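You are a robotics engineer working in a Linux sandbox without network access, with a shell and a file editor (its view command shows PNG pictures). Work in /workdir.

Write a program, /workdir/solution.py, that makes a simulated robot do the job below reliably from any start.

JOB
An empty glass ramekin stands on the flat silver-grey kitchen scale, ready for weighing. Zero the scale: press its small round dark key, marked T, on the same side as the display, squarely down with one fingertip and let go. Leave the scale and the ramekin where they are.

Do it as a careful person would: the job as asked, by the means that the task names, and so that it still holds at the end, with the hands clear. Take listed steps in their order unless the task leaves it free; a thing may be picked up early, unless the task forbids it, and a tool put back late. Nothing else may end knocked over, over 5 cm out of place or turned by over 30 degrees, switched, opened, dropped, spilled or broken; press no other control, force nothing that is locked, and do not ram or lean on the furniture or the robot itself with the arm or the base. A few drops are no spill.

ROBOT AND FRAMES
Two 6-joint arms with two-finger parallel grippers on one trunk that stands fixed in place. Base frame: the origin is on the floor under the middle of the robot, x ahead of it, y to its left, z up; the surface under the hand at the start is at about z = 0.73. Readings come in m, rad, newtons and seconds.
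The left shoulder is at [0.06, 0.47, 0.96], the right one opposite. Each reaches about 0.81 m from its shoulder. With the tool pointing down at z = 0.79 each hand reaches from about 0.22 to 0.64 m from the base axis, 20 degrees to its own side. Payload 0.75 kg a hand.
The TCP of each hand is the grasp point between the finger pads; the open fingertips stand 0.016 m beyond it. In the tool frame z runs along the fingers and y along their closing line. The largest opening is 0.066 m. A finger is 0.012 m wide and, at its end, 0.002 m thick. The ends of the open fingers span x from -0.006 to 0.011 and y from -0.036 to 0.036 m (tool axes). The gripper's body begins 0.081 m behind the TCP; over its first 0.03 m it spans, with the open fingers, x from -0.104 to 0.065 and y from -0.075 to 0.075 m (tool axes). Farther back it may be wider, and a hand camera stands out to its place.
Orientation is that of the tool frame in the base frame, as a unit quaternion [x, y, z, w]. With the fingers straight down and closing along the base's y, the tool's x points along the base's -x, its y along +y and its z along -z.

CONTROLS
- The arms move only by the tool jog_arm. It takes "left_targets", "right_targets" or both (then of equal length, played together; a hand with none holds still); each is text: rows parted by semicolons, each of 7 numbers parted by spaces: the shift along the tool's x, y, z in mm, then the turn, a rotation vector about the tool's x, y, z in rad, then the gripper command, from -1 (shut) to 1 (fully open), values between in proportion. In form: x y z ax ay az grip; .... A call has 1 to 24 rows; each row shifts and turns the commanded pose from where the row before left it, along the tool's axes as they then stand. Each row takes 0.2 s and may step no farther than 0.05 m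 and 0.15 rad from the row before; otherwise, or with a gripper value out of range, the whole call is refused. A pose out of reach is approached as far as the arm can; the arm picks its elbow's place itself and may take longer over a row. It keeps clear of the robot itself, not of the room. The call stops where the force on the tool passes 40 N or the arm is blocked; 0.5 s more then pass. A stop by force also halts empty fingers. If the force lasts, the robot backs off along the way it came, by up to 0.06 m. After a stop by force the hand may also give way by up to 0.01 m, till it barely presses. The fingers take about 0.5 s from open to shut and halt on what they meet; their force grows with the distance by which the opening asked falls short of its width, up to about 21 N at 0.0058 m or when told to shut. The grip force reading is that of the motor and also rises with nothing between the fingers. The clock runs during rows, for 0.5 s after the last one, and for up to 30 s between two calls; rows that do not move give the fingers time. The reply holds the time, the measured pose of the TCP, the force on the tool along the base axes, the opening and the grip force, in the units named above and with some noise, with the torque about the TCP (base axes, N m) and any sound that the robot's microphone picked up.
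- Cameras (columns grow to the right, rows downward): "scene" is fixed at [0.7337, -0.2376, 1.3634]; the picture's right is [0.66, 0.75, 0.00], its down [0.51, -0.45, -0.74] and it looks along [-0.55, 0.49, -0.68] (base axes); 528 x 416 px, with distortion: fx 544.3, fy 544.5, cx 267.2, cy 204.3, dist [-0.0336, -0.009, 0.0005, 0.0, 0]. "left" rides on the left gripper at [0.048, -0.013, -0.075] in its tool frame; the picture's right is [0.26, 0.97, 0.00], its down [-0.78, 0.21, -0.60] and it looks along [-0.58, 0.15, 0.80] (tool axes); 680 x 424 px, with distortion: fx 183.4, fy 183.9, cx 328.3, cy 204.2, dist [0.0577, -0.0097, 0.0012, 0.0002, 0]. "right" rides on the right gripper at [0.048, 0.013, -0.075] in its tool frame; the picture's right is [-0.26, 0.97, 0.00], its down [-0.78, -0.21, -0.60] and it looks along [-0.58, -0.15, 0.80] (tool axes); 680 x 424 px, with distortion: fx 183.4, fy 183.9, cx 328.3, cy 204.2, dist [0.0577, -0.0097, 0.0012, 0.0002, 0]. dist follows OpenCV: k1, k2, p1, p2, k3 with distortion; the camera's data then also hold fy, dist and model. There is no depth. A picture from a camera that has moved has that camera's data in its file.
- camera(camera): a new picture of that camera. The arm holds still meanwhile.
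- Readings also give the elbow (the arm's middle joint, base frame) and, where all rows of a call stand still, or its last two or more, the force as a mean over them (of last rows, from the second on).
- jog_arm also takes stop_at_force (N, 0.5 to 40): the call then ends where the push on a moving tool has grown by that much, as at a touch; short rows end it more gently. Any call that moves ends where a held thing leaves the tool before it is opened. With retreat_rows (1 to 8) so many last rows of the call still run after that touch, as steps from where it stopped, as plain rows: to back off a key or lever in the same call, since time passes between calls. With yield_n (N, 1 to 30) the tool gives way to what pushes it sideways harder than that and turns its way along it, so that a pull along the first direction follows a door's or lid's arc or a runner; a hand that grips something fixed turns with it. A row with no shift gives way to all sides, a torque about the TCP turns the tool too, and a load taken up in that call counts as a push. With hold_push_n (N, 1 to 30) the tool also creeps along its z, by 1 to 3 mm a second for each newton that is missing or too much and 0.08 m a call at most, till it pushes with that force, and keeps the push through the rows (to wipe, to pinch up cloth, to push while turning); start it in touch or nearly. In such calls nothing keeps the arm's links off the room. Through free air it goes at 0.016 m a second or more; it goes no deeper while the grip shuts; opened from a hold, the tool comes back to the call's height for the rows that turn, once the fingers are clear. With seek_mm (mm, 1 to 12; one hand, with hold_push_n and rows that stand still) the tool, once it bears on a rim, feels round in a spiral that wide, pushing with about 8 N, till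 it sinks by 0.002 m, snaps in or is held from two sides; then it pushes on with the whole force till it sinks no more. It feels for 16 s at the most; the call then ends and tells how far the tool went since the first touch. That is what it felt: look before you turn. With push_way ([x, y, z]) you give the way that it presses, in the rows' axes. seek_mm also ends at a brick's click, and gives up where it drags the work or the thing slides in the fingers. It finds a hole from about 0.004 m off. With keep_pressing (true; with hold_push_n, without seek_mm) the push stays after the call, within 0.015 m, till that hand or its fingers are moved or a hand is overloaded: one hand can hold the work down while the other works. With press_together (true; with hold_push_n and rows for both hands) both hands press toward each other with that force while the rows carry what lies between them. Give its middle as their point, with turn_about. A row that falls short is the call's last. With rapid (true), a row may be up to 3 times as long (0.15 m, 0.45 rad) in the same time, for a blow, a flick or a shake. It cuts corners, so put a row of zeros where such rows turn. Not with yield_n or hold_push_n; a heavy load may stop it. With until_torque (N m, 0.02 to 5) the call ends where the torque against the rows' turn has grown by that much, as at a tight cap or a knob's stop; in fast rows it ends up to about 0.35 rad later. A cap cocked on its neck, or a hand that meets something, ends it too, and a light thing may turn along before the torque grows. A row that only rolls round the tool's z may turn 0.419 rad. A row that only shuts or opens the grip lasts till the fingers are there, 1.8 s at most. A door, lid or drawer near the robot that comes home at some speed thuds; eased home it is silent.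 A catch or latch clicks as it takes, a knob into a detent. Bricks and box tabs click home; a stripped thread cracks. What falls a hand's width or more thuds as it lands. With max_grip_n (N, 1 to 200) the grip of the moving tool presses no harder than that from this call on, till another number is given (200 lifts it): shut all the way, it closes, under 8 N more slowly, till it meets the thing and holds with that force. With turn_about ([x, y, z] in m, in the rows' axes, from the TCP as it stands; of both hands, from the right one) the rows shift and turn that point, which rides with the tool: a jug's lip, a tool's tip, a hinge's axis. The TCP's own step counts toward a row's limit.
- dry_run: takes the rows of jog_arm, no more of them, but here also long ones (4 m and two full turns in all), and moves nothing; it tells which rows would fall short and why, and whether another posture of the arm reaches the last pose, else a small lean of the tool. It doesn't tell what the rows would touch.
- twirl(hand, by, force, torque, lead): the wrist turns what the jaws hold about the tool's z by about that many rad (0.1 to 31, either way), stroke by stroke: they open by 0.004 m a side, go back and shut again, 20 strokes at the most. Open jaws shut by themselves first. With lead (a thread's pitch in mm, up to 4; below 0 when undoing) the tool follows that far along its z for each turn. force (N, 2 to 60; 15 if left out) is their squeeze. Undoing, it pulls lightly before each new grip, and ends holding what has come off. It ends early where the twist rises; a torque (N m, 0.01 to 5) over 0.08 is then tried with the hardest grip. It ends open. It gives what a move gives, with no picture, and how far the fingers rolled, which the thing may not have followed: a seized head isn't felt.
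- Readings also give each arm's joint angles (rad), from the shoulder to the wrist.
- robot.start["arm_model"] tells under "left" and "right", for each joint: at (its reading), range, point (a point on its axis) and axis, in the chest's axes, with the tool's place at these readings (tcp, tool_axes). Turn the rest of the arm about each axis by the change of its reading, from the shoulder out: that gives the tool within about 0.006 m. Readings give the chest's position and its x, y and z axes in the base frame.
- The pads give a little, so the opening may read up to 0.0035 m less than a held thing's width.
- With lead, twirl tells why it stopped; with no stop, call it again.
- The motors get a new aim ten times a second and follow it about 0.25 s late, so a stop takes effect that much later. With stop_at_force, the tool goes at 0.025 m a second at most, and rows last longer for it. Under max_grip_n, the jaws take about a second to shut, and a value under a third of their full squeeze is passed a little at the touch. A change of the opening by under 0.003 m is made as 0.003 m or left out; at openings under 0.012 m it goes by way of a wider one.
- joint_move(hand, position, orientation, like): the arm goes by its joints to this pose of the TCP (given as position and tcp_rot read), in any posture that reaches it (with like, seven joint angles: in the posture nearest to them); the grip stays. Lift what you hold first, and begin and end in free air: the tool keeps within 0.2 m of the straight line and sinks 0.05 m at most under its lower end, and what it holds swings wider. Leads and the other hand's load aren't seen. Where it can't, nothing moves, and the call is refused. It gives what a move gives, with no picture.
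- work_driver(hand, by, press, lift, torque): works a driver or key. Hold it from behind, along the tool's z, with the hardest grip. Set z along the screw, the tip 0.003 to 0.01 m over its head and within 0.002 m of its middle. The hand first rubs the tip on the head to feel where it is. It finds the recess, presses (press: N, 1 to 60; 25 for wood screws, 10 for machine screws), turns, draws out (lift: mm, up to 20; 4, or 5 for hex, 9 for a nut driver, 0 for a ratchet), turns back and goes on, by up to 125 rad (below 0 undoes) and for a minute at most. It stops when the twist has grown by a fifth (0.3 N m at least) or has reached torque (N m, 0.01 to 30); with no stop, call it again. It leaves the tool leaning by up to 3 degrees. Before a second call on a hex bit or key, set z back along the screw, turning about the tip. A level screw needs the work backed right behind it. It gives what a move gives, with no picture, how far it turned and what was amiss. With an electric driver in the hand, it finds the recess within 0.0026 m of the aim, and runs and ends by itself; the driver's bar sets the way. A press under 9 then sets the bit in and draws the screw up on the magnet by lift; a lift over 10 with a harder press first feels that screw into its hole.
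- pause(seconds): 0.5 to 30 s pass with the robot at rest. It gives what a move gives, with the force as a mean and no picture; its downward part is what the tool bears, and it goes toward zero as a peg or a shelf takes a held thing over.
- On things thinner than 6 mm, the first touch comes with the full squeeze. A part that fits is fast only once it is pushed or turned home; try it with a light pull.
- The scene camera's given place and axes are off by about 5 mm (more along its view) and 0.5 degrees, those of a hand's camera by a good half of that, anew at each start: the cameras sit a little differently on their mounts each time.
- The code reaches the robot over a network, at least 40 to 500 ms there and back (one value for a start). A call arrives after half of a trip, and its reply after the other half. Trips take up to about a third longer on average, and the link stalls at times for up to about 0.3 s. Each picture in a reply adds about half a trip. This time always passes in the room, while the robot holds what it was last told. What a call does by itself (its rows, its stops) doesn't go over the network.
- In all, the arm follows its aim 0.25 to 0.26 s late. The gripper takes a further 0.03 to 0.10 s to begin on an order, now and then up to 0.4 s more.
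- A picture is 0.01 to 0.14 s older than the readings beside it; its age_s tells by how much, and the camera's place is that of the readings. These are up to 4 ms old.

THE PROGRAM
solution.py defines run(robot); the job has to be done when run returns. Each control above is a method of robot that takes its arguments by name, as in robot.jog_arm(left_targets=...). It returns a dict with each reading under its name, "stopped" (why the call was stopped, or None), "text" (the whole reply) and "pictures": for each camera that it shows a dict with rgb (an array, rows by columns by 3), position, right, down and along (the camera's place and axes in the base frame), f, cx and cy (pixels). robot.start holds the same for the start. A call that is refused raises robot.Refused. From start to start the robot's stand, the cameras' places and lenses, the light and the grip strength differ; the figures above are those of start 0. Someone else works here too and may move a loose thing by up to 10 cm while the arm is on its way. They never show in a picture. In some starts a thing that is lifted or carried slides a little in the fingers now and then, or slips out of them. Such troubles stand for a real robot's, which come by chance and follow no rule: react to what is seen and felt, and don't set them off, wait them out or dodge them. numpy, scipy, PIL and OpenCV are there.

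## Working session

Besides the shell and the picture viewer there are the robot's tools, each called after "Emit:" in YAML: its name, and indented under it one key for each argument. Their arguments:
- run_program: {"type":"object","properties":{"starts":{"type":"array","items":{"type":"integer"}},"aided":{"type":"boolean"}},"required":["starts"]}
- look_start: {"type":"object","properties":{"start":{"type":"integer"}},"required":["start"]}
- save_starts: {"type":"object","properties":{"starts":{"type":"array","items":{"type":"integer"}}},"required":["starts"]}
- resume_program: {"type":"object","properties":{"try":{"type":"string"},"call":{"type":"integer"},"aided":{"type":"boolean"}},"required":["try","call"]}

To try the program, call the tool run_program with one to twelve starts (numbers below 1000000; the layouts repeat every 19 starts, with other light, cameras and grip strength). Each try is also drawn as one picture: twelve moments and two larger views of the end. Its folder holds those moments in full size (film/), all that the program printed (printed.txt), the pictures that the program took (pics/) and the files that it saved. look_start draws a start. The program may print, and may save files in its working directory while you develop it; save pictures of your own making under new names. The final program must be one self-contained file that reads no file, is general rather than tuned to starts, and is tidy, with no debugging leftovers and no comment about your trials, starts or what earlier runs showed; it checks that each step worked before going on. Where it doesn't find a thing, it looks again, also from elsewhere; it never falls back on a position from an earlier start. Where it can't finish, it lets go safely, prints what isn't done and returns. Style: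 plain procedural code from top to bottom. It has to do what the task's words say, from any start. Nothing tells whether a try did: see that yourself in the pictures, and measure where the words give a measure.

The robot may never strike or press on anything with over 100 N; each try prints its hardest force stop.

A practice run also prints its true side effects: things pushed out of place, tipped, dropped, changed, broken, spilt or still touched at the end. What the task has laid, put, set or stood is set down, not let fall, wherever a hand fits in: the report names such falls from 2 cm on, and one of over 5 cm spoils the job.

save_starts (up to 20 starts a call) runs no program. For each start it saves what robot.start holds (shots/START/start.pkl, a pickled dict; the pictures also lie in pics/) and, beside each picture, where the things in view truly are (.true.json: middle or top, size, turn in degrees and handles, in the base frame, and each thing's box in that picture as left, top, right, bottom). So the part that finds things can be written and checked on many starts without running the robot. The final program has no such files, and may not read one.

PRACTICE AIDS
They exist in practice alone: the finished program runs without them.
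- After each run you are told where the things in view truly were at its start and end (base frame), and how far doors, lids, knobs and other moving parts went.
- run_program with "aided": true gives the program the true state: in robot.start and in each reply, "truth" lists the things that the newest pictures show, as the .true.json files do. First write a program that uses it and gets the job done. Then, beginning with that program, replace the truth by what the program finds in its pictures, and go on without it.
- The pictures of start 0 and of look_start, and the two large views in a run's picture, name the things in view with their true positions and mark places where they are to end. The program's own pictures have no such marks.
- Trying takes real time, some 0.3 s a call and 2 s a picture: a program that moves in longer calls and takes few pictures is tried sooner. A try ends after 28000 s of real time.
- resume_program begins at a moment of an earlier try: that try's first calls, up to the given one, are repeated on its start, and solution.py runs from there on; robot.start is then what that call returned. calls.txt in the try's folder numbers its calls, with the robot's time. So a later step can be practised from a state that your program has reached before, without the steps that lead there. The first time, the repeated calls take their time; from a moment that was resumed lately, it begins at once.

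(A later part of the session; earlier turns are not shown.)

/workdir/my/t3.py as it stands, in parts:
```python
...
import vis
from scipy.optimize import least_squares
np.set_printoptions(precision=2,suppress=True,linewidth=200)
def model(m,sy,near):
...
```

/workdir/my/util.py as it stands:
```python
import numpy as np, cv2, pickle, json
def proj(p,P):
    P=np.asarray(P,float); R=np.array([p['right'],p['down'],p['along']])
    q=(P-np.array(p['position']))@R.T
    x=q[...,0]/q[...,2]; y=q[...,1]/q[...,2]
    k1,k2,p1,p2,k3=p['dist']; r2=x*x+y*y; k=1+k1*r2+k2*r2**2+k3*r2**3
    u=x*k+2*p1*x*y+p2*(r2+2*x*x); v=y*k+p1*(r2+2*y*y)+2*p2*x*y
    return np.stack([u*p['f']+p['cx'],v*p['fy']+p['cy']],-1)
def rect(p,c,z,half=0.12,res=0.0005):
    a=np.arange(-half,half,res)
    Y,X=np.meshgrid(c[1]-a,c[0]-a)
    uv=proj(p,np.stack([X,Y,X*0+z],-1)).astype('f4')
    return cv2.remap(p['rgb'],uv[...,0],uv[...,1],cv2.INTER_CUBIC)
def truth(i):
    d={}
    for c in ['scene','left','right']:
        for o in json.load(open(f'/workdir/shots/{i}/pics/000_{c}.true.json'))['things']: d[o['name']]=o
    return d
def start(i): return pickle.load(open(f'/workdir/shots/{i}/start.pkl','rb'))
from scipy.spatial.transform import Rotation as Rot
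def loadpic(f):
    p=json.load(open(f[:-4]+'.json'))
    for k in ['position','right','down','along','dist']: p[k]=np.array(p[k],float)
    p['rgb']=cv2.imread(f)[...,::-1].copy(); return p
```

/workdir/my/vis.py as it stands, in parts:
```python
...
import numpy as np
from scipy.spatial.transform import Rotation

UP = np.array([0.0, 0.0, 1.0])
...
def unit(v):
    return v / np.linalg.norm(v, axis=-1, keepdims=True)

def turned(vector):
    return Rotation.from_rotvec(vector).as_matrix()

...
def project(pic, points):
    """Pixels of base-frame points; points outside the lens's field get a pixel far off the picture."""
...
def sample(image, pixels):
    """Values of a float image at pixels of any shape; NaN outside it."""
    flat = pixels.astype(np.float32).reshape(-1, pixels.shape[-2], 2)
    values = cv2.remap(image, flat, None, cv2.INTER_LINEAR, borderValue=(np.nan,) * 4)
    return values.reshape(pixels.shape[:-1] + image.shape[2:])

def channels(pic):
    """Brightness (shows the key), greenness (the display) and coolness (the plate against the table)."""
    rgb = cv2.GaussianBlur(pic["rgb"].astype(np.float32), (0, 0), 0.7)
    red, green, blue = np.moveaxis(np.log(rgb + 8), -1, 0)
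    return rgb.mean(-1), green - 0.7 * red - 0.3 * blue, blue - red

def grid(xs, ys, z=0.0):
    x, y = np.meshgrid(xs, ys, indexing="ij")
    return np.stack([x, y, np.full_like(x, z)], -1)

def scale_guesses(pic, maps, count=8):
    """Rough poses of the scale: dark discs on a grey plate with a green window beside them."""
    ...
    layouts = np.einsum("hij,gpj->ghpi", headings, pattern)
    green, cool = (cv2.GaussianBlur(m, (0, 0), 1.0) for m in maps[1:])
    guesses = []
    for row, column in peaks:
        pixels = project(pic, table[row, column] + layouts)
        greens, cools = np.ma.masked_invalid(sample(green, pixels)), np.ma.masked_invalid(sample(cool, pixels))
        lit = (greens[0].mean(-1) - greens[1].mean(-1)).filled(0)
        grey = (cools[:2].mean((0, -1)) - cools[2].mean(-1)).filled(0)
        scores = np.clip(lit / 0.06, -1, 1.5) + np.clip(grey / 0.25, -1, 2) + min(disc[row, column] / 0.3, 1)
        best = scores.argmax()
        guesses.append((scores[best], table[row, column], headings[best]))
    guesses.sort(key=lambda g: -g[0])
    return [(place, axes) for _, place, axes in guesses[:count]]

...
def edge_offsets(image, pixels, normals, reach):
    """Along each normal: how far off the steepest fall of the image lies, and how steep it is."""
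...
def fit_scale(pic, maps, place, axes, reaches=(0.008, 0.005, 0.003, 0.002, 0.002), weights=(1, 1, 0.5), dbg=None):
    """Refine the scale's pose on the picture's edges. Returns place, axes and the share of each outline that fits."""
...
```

View /workdir/my/a.png

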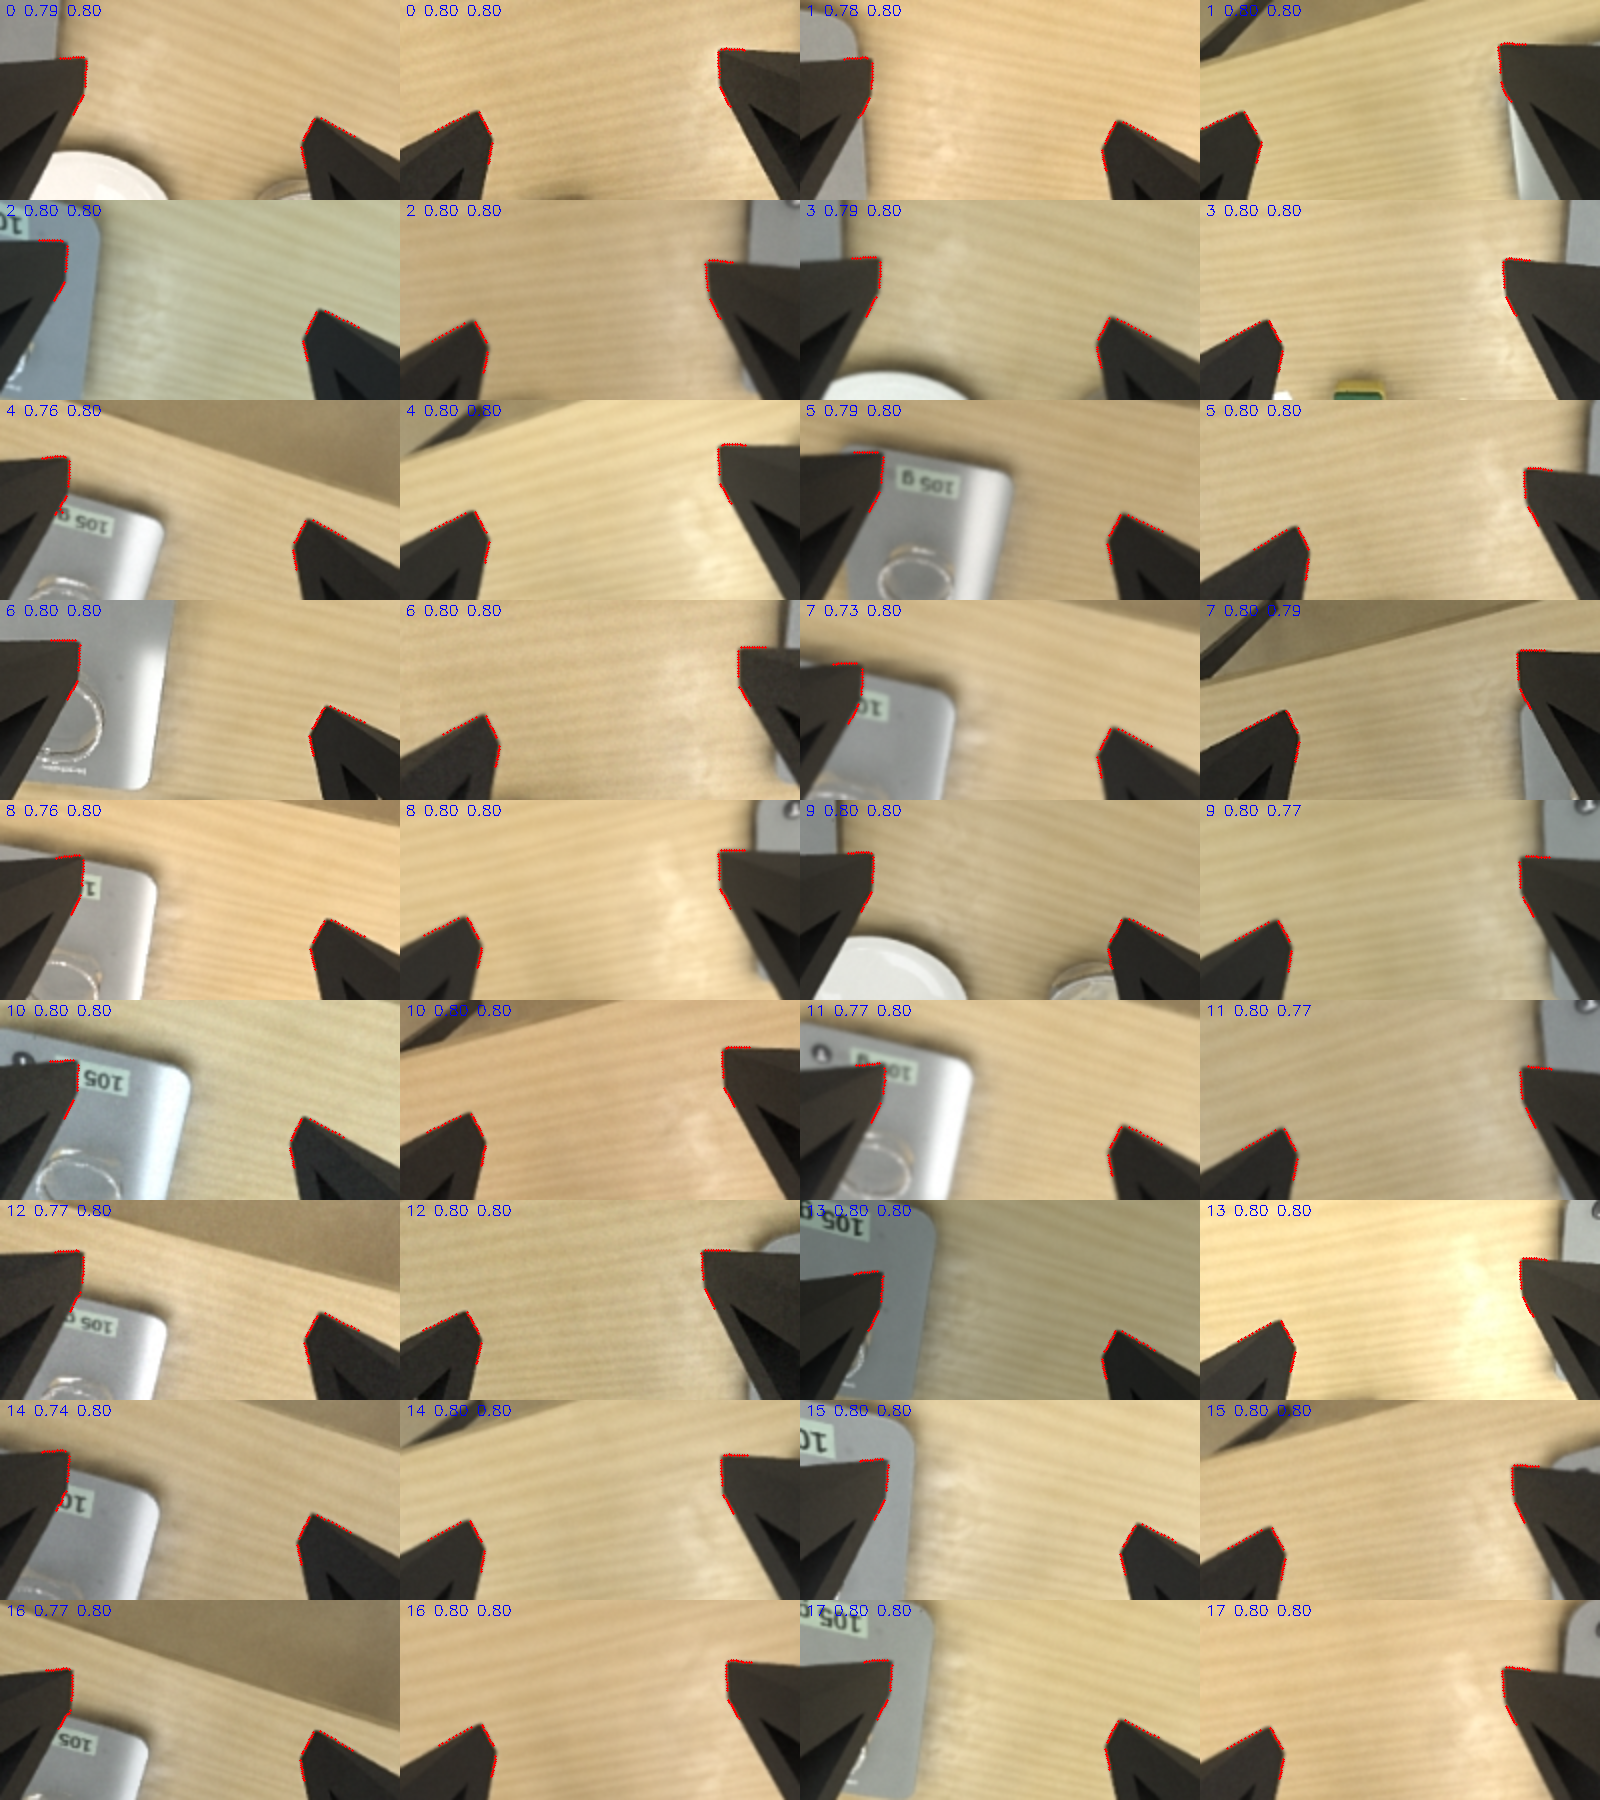

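```bash
cd /workdir; python3 - <<'E'
s=open('my/vis.py').read()
s=s.replace("""        scores = np.clip(lit / 0.06, -1, 1.5) + np.clip(grey / 0.25, -1, 2) + min(disc[row, column] / 0.3, 1)
""","""        tint = (np.abs(cools[:2]).mean((0, -1)) + 3 * np.abs(greens[1]).mean(-1)).filled(1)
        scores = (np.clip(lit / 0.06, -1, 1.5) + np.clip(grey / 0.25, -1, 2) + min(disc[row, column] / 0.3, 1)
                  - np.maximum(tint - 0.2, 0) / 0.15)
""")
s+='''

def look_for_scale(pic, expected=None):
    maps = channels(pic)
    best = None
    for guesses in ([expected] if expected else [], None):
        for guess in scale_guesses(pic, maps, 5) if guesses is None else guesses:
            place, axes, share = fit_scale(pic, maps, *guess)
            if share[0] > 0.5 and share[1] > 0.25 and share.sum() > 1.9 and (best is None or share.sum() > best[2].sum()):
                best = place, axes, share
        if best is not None and best[2].sum() > 2.3:
            break
    return best

TIP = np.array([0.0036, 0.034, 0.016])

def finger_outline(finger, beside_camera):
    """Corners of a fingertip's silhouette in the tool frame."""
    flare = (0.0029, 0.0049, -0.0013, 0.0) if beside_camera else (0.0014, 0.0084, -0.0011, -0.001)
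    return np.array([[0.0088 + flare[0], 0.033 + flare[1], 0.004], [0.0088, 0.033, 0.016],
                     [-0.0016, 0.033, 0.016], [-0.0016 + flare[2], 0.033 + flare[3], 0.004]]) * [1, finger, 1]

def find_fingers(pic, position, axes):
    """How far the fingers, as this camera sees them, lie from their nominal place (tool frame), or None."""
    bright = channels(pic)[0]
    shade = np.log(bright + 8)
    camera_side = np.sign((pic["position"] - position) @ axes[:, 1])
    shifts = grid(np.arange(-30, 31), np.arange(-30, 31))[..., :2].reshape(-1, 1, 2)
    points, targets, normals = [], [], []
    for finger in (-1, 1):
        corners = finger_outline(finger, finger == camera_side)
        outline = np.vstack([np.linspace(a, b, 14)[2:-2] for a, b in zip(corners, corners[1:])])
        pixels = project(pic, position + outline @ axes.T)
        sides = np.diff(project(pic, position + corners @ axes.T), axis=0)
        outward = np.repeat(-finger * unit(sides[:, ::-1] * [1, -1]), 10, axis=0)
        contrast = sample(shade, pixels + shifts + 2 * outward) - sample(shade, pixels + shifts - 2 * outward)
        scores = np.clip(contrast, -0.3, 0.8).mean(1)
        if scores.max() < 0.55:
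            return None
        pixels = pixels + shifts[scores.argmax()]
        offsets, _ = edge_offsets(-bright, pixels, outward, 3)
        points.append(outline)
        targets.append(pixels + offsets[:, None] * outward)
        normals.append(outward)
    points, targets, normals = np.vstack(points), np.vstack(targets), np.vstack(normals)
    def misses(shift):
        return ((project(pic, position + (points + shift) @ axes.T) - targets) * normals).sum(1)
    fit = least_squares(misses, np.zeros(3), loss="soft_l1", f_scale=0.5, x_scale=0.001)
    return fit.x if np.median(np.abs(fit.fun)) < 0.7 else None
'''
s=s.replace("from scipy.spatial","from scipy.optimize import least_squares\nfrom scipy.spatial")
open('my/vis.py','w').write(s)
E
cat > my/exp1.py <<'E'

import pickle
np.set_printoptions(precision=2,suppress=True,linewidth=200)
LOG=[]
def log(*a):
    LOG.append(a); pickle.dump(LOG,open('log.pkl','wb'))
def pose(r,h): return np.array(r[h+'_position']), Rotation.from_quat(r[h+'_tcp_rot']).as_matrix()
def rowtext(poses):
    out=[]
    for (p0,R0),(p1,R1) in zip(poses,poses[1:]):
        out.append(' '.join(f'{v:.6f}' for v in [*(1000*R0.T@(p1-p0)),*Rotation.from_matrix(R0.T@R1).as_rotvec(),1]))
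    return '; '.join(out)
def line(a,b,step=0.03,turn=0.12):
    w=Rotation.from_matrix(a[1].T@b[1]).as_rotvec()
    n=max(1,int(np.ceil(max(np.linalg.norm(b[0]-a[0])/step,np.linalg.norm(w)/turn))))
    return [(a[0]+(b[0]-a[0])*t,a[1]@turned(w*t)) for t in np.linspace(0,1,n+1)]
def swing(aim,S,tip,shift):
    p,R=aim; W=p-0.2*R[:,2]; T=p+R@tip
    t=unit(np.cross(UP,W-S))
    a,b,c=np.linalg.solve(np.column_stack([np.cross(UP,T-S),np.cross(t,W-S),np.cross(t,T-W)]),shift)
    W=S+turned(a*UP)@turned(b*t)@(W-S); R=turned(a*UP)@turned(c*t)@R
    return W+0.2*R[:,2],R
def run(robot):
    s=robot.start
    f=look_for_scale(s['pictures']['scene']); print('scene',f[0]*1000,f[2])
    key=f[0].copy(); key[2]=0.75
    a=pose(s,'right')
    r=robot.jog_arm(right_targets=rowtext(line(a,(a[0]+[-0.03,-0.15,0.02],a[1]))))
    h='left'; S=np.array([0.06,0.47,0.96]); tip=TIP*[1,-1,1]
    shift=find_fingers(s['pictures'][h],*pose(s,h)); print('fingers',shift*1000)
    aim=pose(r,h); fix=np.eye(3)
    def plan(key,fix,hh):
        rad=unit((key-S)*[1,1,0])
        for lean in np.radians(np.arange(0,30,0.5)):
            z=-UP*np.cos(lean)+rad*np.sin(lean); y=-(rad*np.cos(lean)+UP*np.sin(lean))
            R=fix.T@np.stack([np.cross(y,z),y,z],1)
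            p=key+hh*UP-R@tip
            if np.linalg.norm(p-0.2*R[:,2]-S)<0.588: break
        print('lean',np.degrees(lean))
        return p,R
    exp=None
    def see(tag,r):
        nonlocal exp
        pic=robot.camera(camera=h)['pictures'][h]; p,R=pose(r,h)
        log(tag,r,pic,aim)
        f=look_for_scale(pic,exp)
        fs=find_fingers(pic,p,R)
        o=f"{tag} t={r['time_s']} F={r[h+'_force']} q={[r[h+'_joint angles'][i] for i in (0,1,3,5)]} err={(p-aim[0])*1000} {r['stopped']}"
        if f is None: print(o,'LOST'); return None
        exp=f[:2]
        n=f[1][:,2]; fix=turned(np.cross(n,UP))
        v=fix@(f[0]-p-R@(tip+shift)); K=p+R@tip+v
        print(o,f"\n    v={v*1000} K={K*1000} rot={np.degrees(Rotation.from_matrix(f[1]).as_rotvec())} {f[2]} fs={None if fs is None else (fs-shift)*1000}")
        return K,fix,v
    for hh in [0.10,0.05]:
        new=plan(key,fix,hh); r=robot.jog_arm(left_targets=rowtext(line(aim,new))); aim=new
        key,fix,v=see(f'h{hh}',r)
    def nudge(d,n,**k):
        nonlocal aim
        P=[aim]
        for i in range(n): P.append(swing(P[-1],S,tip,d/n))
        aim=P[-1]
        return robot.jog_arm(left_targets=rowtext(P),**k)
    for hh in [0.025,0.015,0.008]:
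        r=nudge(v+hh*UP,3); key,fix,v=see(f'h{hh}',r)
    r=nudge(v+0.002*UP,3); see('h2',r)
    for i in range(6):
        r=nudge(-0.003*UP,2); see(f'd{3*i+1}',r)
        if r[h+'_force'][2]>20: break
    r=nudge(0.06*UP,4); see('up',r)
    r=robot.pause(seconds=2); see('up2',r)
    log('scene',r,robot.camera(camera='scene')['pictures']['scene'],aim)
E
cat my/vis.py my/exp1.py > solution.py
```

```text
(no output)
```

Emit:
run_program:
  starts: [1]
  aided: true

```text
start 1: the program ran to its end; ended at 24 s after 30 calls; force stops 0; side effects: none; picture: runs/004_start1/film.png
truly, at the start (base frame, m): kitchen scale tare button middle [0.494, -0.005, 0.749], slid to -0.0 (shut 0.0, open 0.002); glass ramekin middle [0.598, 0.05, 0.767], turned -90.0 degrees; kitchen scale middle [0.58, 0.05, 0.738], turned -90.0 degrees; buttercream tub lid middle [0.75, 0.425, 0.772], turned -150.0 degrees
truly, at the end (base frame, m): kitchen scale tare button middle [0.494, -0.005, 0.749], slid to -0.0 (shut 0.0, open 0.002); kitchen scale middle [0.58, 0.05, 0.738], turned -90.0 degrees; glass ramekin middle [0.598, 0.05, 0.767], turned -90.0 degrees; side plate middle [0.82, 0.19, 0.739], turned -90.0 degrees; sponge middle [0.73, -0.29, 0.746]
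truly, parts that move: kitchen scale tare button slides from 0 (shut) to 2 (open) mm: -0 at the start, -0 to 2 on the way, -0 at the end; dial turns from 0 (shut) to 355 (open) degrees: 0 at the start, 0 to 0 on the way, 0 at the end
scene [497.11  -8.02 747.56] [1.   0.83 1.  ]
fingers [ 0.21 -0.92 -0.04]
lean 9.5
h0.1 t=4.3 F=[-19.0, 22.0, -2.5] q=[0.819, 0.942, 0.717, 1.316] err=[0.55 3.7  3.83] None 
    v=[  -2.75   -2.38 -100.69] K=[494.87  -6.73 753.13] rot=[-3.06  0.7   5.65] [1.   0.9  0.75] fs=[-0.06 -0.69 -0.37]
lean 5.5
h0.05 t=5.5 F=[-14.2, 12.7, 1.8] q=[0.81, 1.025, 0.703, 1.288] err=[-0.    1.12  5.56] None 
    v=[  0.5    0.11 -56.21] K=[495.47  -5.38 752.36] rot=[-2.35  1.09  5.53] [1.   0.96 0.55] fs=[-0.15 -0.13 -0.33]
h0.025 t=6.8 F=[3.6, -3.5, 5.5] q=[0.81, 1.073, 0.705, 1.23] err=[ 2.03 -1.29  7.45] None 
    v=[ -1.69   2.15 -27.65] K=[495.75  -5.58 752.15] rot=[-1.73 -0.02  5.85] [1.   0.96 0.23] fs=[-0.22 -0.48  0.05]
h0.015 t=8.3 F=[-17.9, 17.3, 2.9] q=[0.81, 1.1, 0.703, 1.229] err=[ 1.14 -0.64  4.47] None 
    v=[  1.18   0.15 -12.3 ] K=[495.92  -4.72 751.63] rot=[-1.83  0.28  5.91] [0.78 0.98 0.18] fs=[ 0.06 -0.32 -0.23]
h0.008 t=9.7 F=[-22.4, 22.3, 2.7] q=[0.806, 1.119, 0.682, 1.232] err=[ 1.93 -0.78  3.88] None 
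    v=[ 0.07 -0.31 -5.72] K=[496.67  -5.17 753.13] rot=[-1.79 -0.45  6.21] [0.81 0.96 0.2 ] fs=[ 0.06 -0.5  -0.48]
h2 t=11.2 F=[-10.3, 10.3, 4.5] q=[0.806, 1.122, 0.682, 1.229] err=[ 1.97 -0.39  5.04] None LOST
d1 t=12.4 F=[-7.8, 8.4, 5.6] q=[0.806, 1.126, 0.684, 1.222] err=[ 2.27 -0.8   5.34] None LOST
d4 t=13.6 F=[-11.7, 10.8, 6.2] q=[0.806, 1.129, 0.684, 1.216] err=[ 2.57 -1.1   7.24] None LOST
d7 t=14.9 F=[11.3, -11.3, 7.9] q=[0.806, 1.129, 0.688, 1.208] err=[ 3.18 -1.4   8.84] None LOST
d10 t=16.1 F=[-0.2, 0.6, 9.9] q=[0.806, 1.129, 0.688, 1.206] err=[ 3.18 -1.41 11.75] None LOST
d13 t=17.4 F=[-2.0, 3.0, 12.9] q=[0.806, 1.129, 0.689, 1.204] err=[ 3.49 -1.71 14.66] None LOST
d16 t=18.6 F=[-8.1, 6.9, 14.8] q=[0.806, 1.129, 0.689, 1.203] err=[ 3.69 -1.82 17.57] None LOST
up t=20.3 F=[-0.8, 1.3, -9.0] q=[0.806, 1.096, 0.691, 1.288] err=[ -3.35   5.5  -24.61] None 
    v=[  6.    -6.73 -14.31] K=[496.37  -4.67 752.71] rot=[-1.52 -1.25  6.34] [0.72 0.98 0.3 ] fs=[ 0.27  0.03 -0.27]
up2 t=23.1 F=[21.4, -21.8, -5.5] q=[0.806, 1.079, 0.714, 1.269] err=[ -3.05   5.   -20.71] None 
    v=[  5.68  -6.54 -18.4 ] K=[496.52  -5.08 753.02] rot=[-1.58 -0.96  6.31] [0.78 0.98 0.32] fs=[ 0.05 -0.13 -0.33]
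```

```bash
cd /workdir; cat > my/sheet.py <<'E'
import sys,pickle,cv2,numpy as np
L=pickle.load(open(sys.argv[1]+'/log.pkl','rb'))
ims=[]
for e in L:
    if e[0]=='scene': continue
    im=cv2.resize(e[2]['rgb'][70:270,200:420,::-1],None,fx=2,fy=2,interpolation=cv2.INTER_CUBIC)
    cv2.putText(im,e[0],(5,20),0,.7,(0,0,255),2); ims.append(im)
while len(ims)%4: ims.append(ims[0]*0)
cv2.imwrite('my/a.png',np.vstack([np.hstack(ims[k:k+4]) for k in range(0,len(ims),4)]))
E
python3 my/sheet.py runs/004_start1
```

```text
(no output)
```

View /workdir/my/a.png

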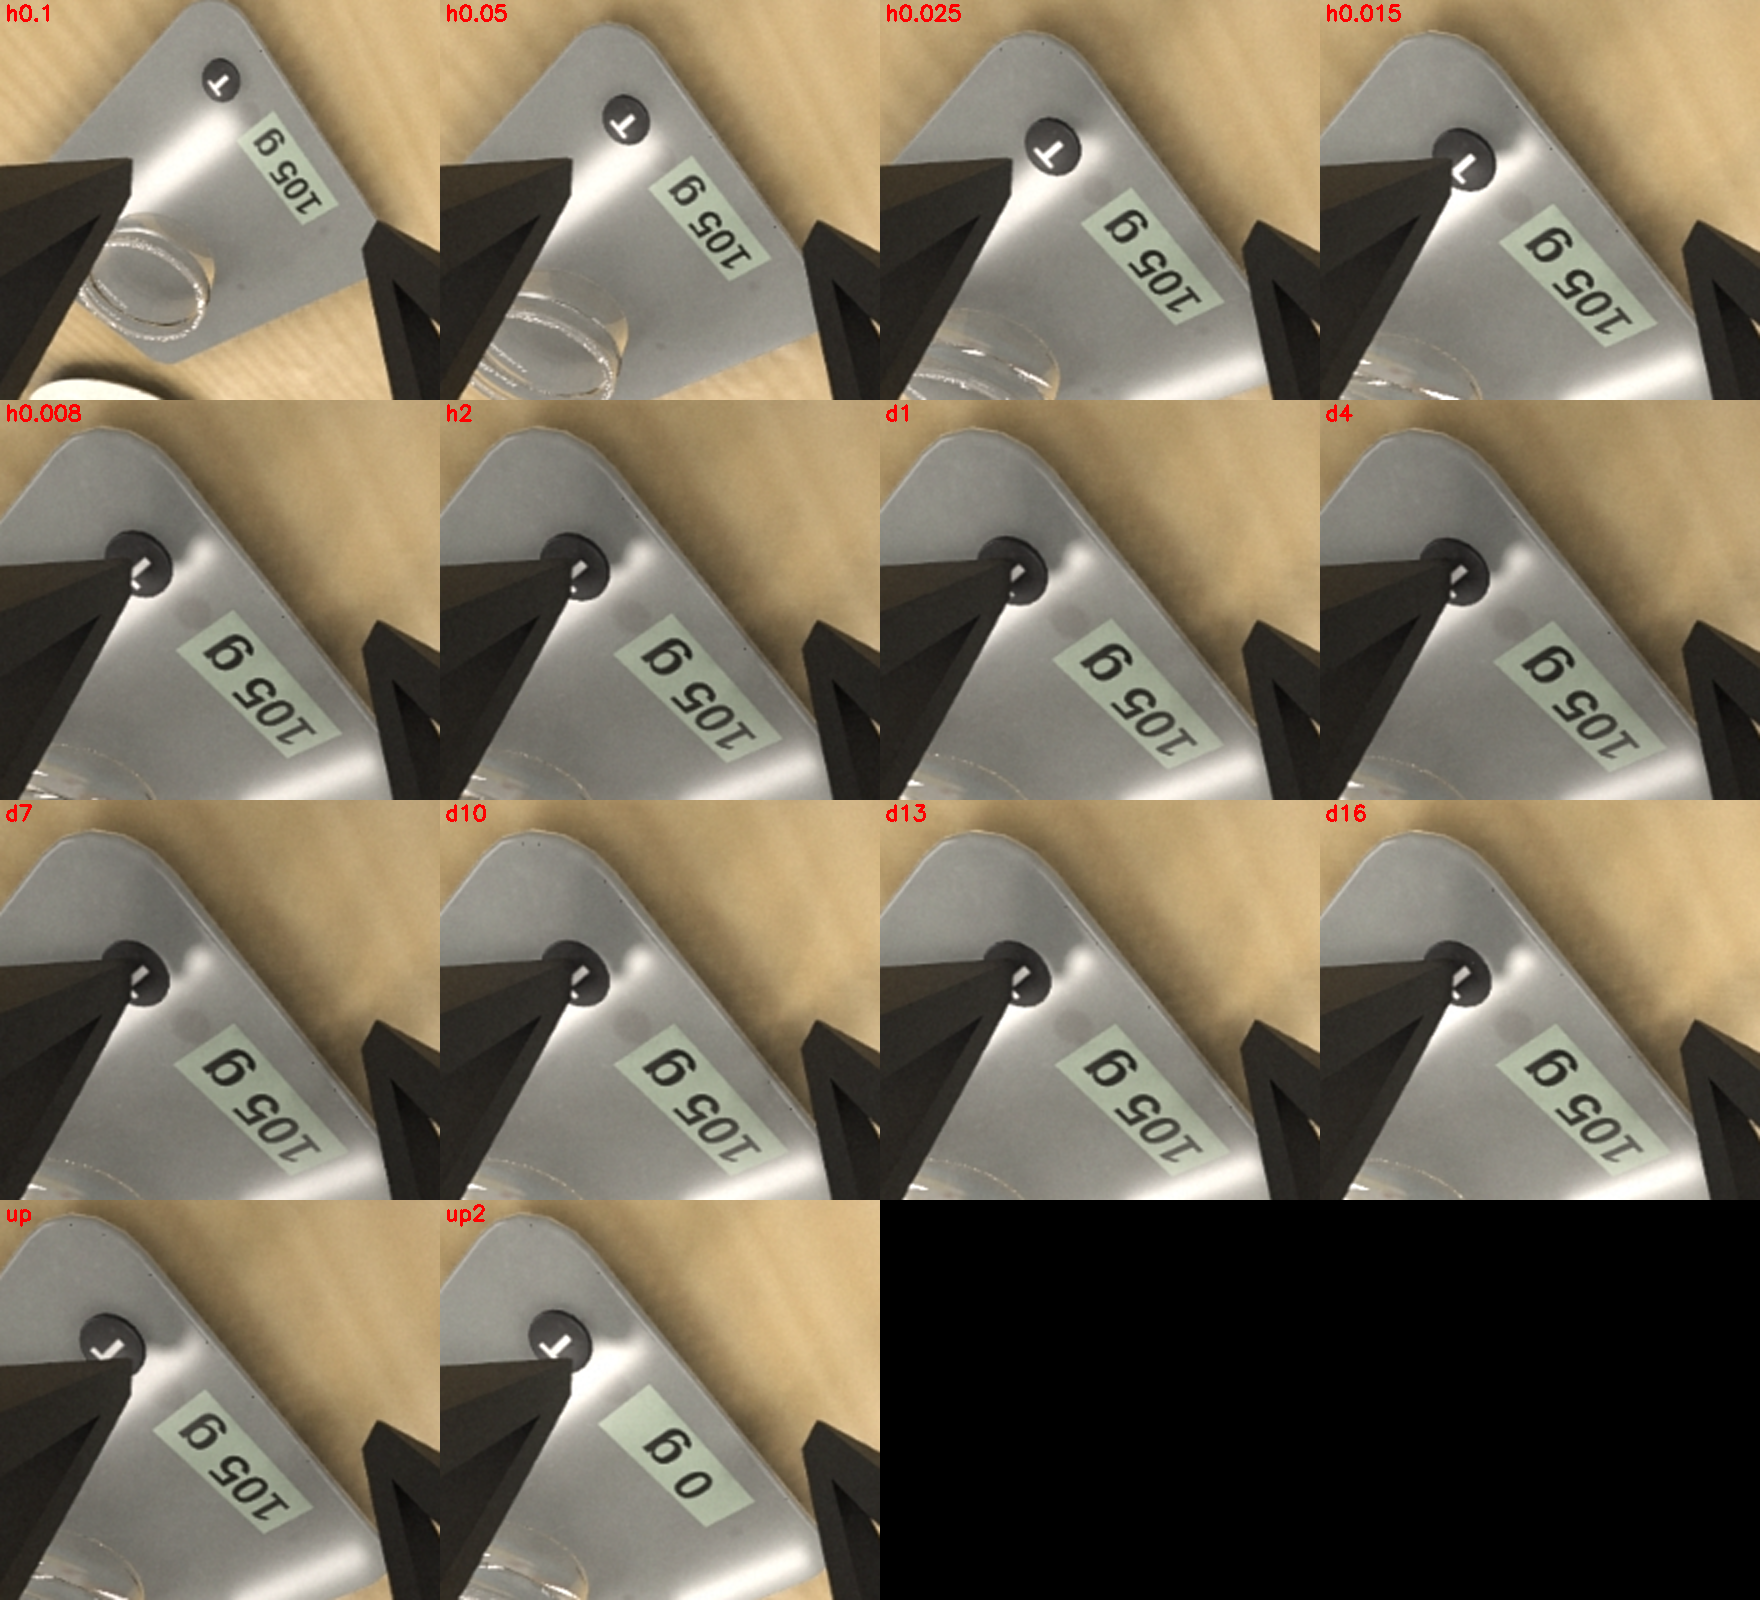

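```bash
cd /workdir; cat > my/t4.py <<'E'
import sys,time; sys.path.insert(0,'my')
from util import *
import vis
np.set_printoptions(precision=2,suppress=True,linewidth=200)
L=pickle.load(open('runs/004_start1/log.pkl','rb'))
ims=[]
for e in [L[0],L[1],L[3],L[-2]]:
    p=e[2]; m=vis.channels(p); f=vis.look_for_scale(L[1][2] if e is L[3] or e is L[-2] else p)
    d={}; f=vis.fit_scale(p,m,*f[:2],weights=(1,1,0.01),dbg=d)
    print(e[0],f[0]*1000,np.degrees(Rot.from_matrix(f[1]).as_rotvec()),f[2], 'eye',f[1].T@(p['position']-f[0])*1000)
    for k in range(3): print('  ',d['miss'][d['parts']==k])
    G=vis.grid(np.arange(0.08,-0.04,-0.00025),np.arange(0.16,-0.05,-0.00025),-0.003)
    im=np.nan_to_num(vis.sample(p['rgb'].astype('f4'),vis.project(p,f[0]+G@f[1].T))).astype('u1')[...,::-1].copy()
    px=lambda x,y:(int(round((0.16-y)/0.00025)),int(round((0.08-x)/0.00025)))
    for b in (vis.PLATE,vis.DISPLAY): cv2.rectangle(im,px(b[0],b[2]),px(b[1],b[3]),(0,0,255),1)
    ims.append(im)
cv2.imwrite('my/a.png',np.vstack([np.hstack(ims[:2]),np.hstack(ims[2:])]))
E
python3 my/t4.py
```

```text
h0.1 [495.08 -13.22 750.87] [ 0.61 -2.11  6.45] [1.   1.   0.66] eye [-46.22  12.58 190.29]
   [ 0.04 -0.02 -0.16 -0.21 -0.15 -0.1  -0.08 -0.11 -0.15 -0.14  0.08 -0.03 -0.02 -0.05 -0.04 -0.1  -0.16 -0.08 -0.05  0.    0.12  0.11  0.03 -0.06 -0.06  0.03  0.23  0.37  0.28  0.24  0.14  0.17  0.09
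 -0.14 -0.03  0.04]
   [-0.12 -0.15 -0.43 -0.2  -0.29 -0.24 -0.64 -0.13 -0.36 -0.02 -0.23  0.04 -0.33 -0.14 -0.49  0.06 -0.24 -0.61 -0.31  0.   -0.18  0.17 -0.69 -0.69 -0.54 -0.14 -0.78 -0.14 -0.08 -0.49 -0.81  0.38 -0.6
 -0.27 -0.26 -0.28 -0.35 -0.24 -0.33 -0.29 -0.13 -0.22 -0.03 -0.07  0.11 -0.06  0.34  0.35]
   [-0.75 -0.94 -0.8  -0.94 -0.8  -0.65 -0.88 -0.64 -0.5  -0.53 -0.58 -0.4  -0.43 -0.52 -0.45 -0.4  -0.17 -0.16  0.14 -1.74 -0.92 -0.99 -0.94 -0.92 -0.9  -0.93 -1.07 -0.85 -1.09 -0.98 -0.92 -0.87  2.48
  2.69  2.76  2.82  2.86  2.86  2.91  2.87  2.92]
h0.05 [495.76  -8.66 750.27] [ 0.26 -1.62  6.41] [1.   0.96 0.2 ] eye [-48.58   5.82 148.26]
   [ 0.2   0.2   0.2   0.25  0.33  0.36  0.35  0.27  0.11  0.    0.12  0.07  0.11  0.12  0.11  0.1   0.06  0.09  0.18  0.2   0.26  0.32  0.16  0.05 -0.03 -0.01  0.12  0.17  0.26  0.16  0.06  0.04 -0.01
  0.01  0.02  0.18]
   [ 0.16 -0.04 -0.5  -0.77  0.08 -0.08 -0.15 -0.57  0.29 -0.2  -0.11 -0.14 -0.44 -0.01 -0.12 -0.15 -0.42 -0.81 -0.56 -0.31  0.02 -0.52  2.71 -0.66 -0.47  0.08 -0.12 -0.36  0.04  2.61 -0.   -0.12  0.64
  0.18  0.54 -0.05  0.3   0.05 -0.13 -0.34 -0.33  0.06  0.02 -0.03 -0.03 -0.14  0.88  0.43]
   [-1.19 -1.13 -1.25 -0.93 -1.28 -1.12 -0.94 -1.23 -1.01 -0.79 -0.85 -0.75 -0.85 -0.64 -0.56 -0.49 -1.23 -1.2  -1.29 -1.15 -1.26 -1.28 -1.16 -1.15 -1.15 -1.19 -1.09 -2.22  2.8   2.84  2.85  2.77  2.89
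  2.92]
h0.015 [497.15  -5.93 750.08] [-0.36 -0.46  6.56] [0.83 0.96 0.02] eye [-53.07   1.5  103.24]
   [ 0.95  0.72  0.86  0.74  0.64  0.53  0.34  0.08  0.02  0.15  0.2   0.24  0.22  0.19  0.07  0.07  0.11  0.27  0.23  0.39  0.19  0.13 -0.03 -0.13 -0.06  0.17  0.23  0.16  0.21  0.19]
   [-0.69 -0.33  0.25 -0.03 -0.66 -0.    0.52 -0.13  0.04 -0.47 -0.06 -0.52 -0.4   0.14  0.09  0.09 -0.61 -0.21 -0.44 -0.46 -0.02 -0.1  -0.3  -0.62 -0.43  0.41 -0.48 -0.18 -0.    0.25  0.27  0.39  1.12
  0.8   1.1   0.26  0.01  0.13  0.12  0.09 -0.28 -0.31 -0.11 -0.1  -0.03  0.48  0.49  0.73]
   [-2.41 -2.45 -2.25 -2.3  -2.25 -2.01 -2.01 -2.05 -2.19 -1.9  -1.75 -1.69 -1.84 -1.72 -1.2  -0.91  1.82 -1.7  -1.84 -1.67 -1.8  -1.75 -1.75 -1.85 -2.58  2.87  2.87  2.79  2.9   2.91]
up2 [497.98  -6.45 751.99] [-0.1  -1.75  6.89] [0.78 0.98 0.11] eye [-52.76   7.74 111.09]
   [-3.38  0.38  0.28  0.14  0.24  0.2   0.19  0.16  0.16  0.19  0.09  0.08  0.01  0.25  0.04  0.26  0.08  0.1  -0.16 -0.4  -0.1   0.02  0.27  0.22  0.09  0.14  0.28  0.41  0.45  1.09]
   [-0.04  0.46 -0.24 -0.02 -0.21 -0.6  -0.27  0.   -0.11 -0.14 -0.03 -0.09 -0.69  0.04 -0.04 -0.23 -0.7  -0.29 -0.49 -0.72 -0.49 -0.08 -0.03 -0.29  0.16 -0.2  -0.4  -0.38  0.29  0.19 -0.35  0.27  0.23
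  0.61  0.28 -0.01  0.21  0.3  -0.17 -0.17 -0.43 -0.9   0.26  0.08 -0.21  0.39  1.12  0.91]
   [-2.14 -2.22 -2.16 -2.08 -2.12 -1.74 -1.54 -1.57 -1.5  -1.53 -1.42 -1.16 -1.11 -1.12 -0.96 -0.78 -0.73 -0.4  -0.68  1.67 -1.83 -1.91 -1.8  -1.83 -1.54 -1.72 -1.56 -1.56 -1.67 -2.91  2.85  2.84  2.74]
```

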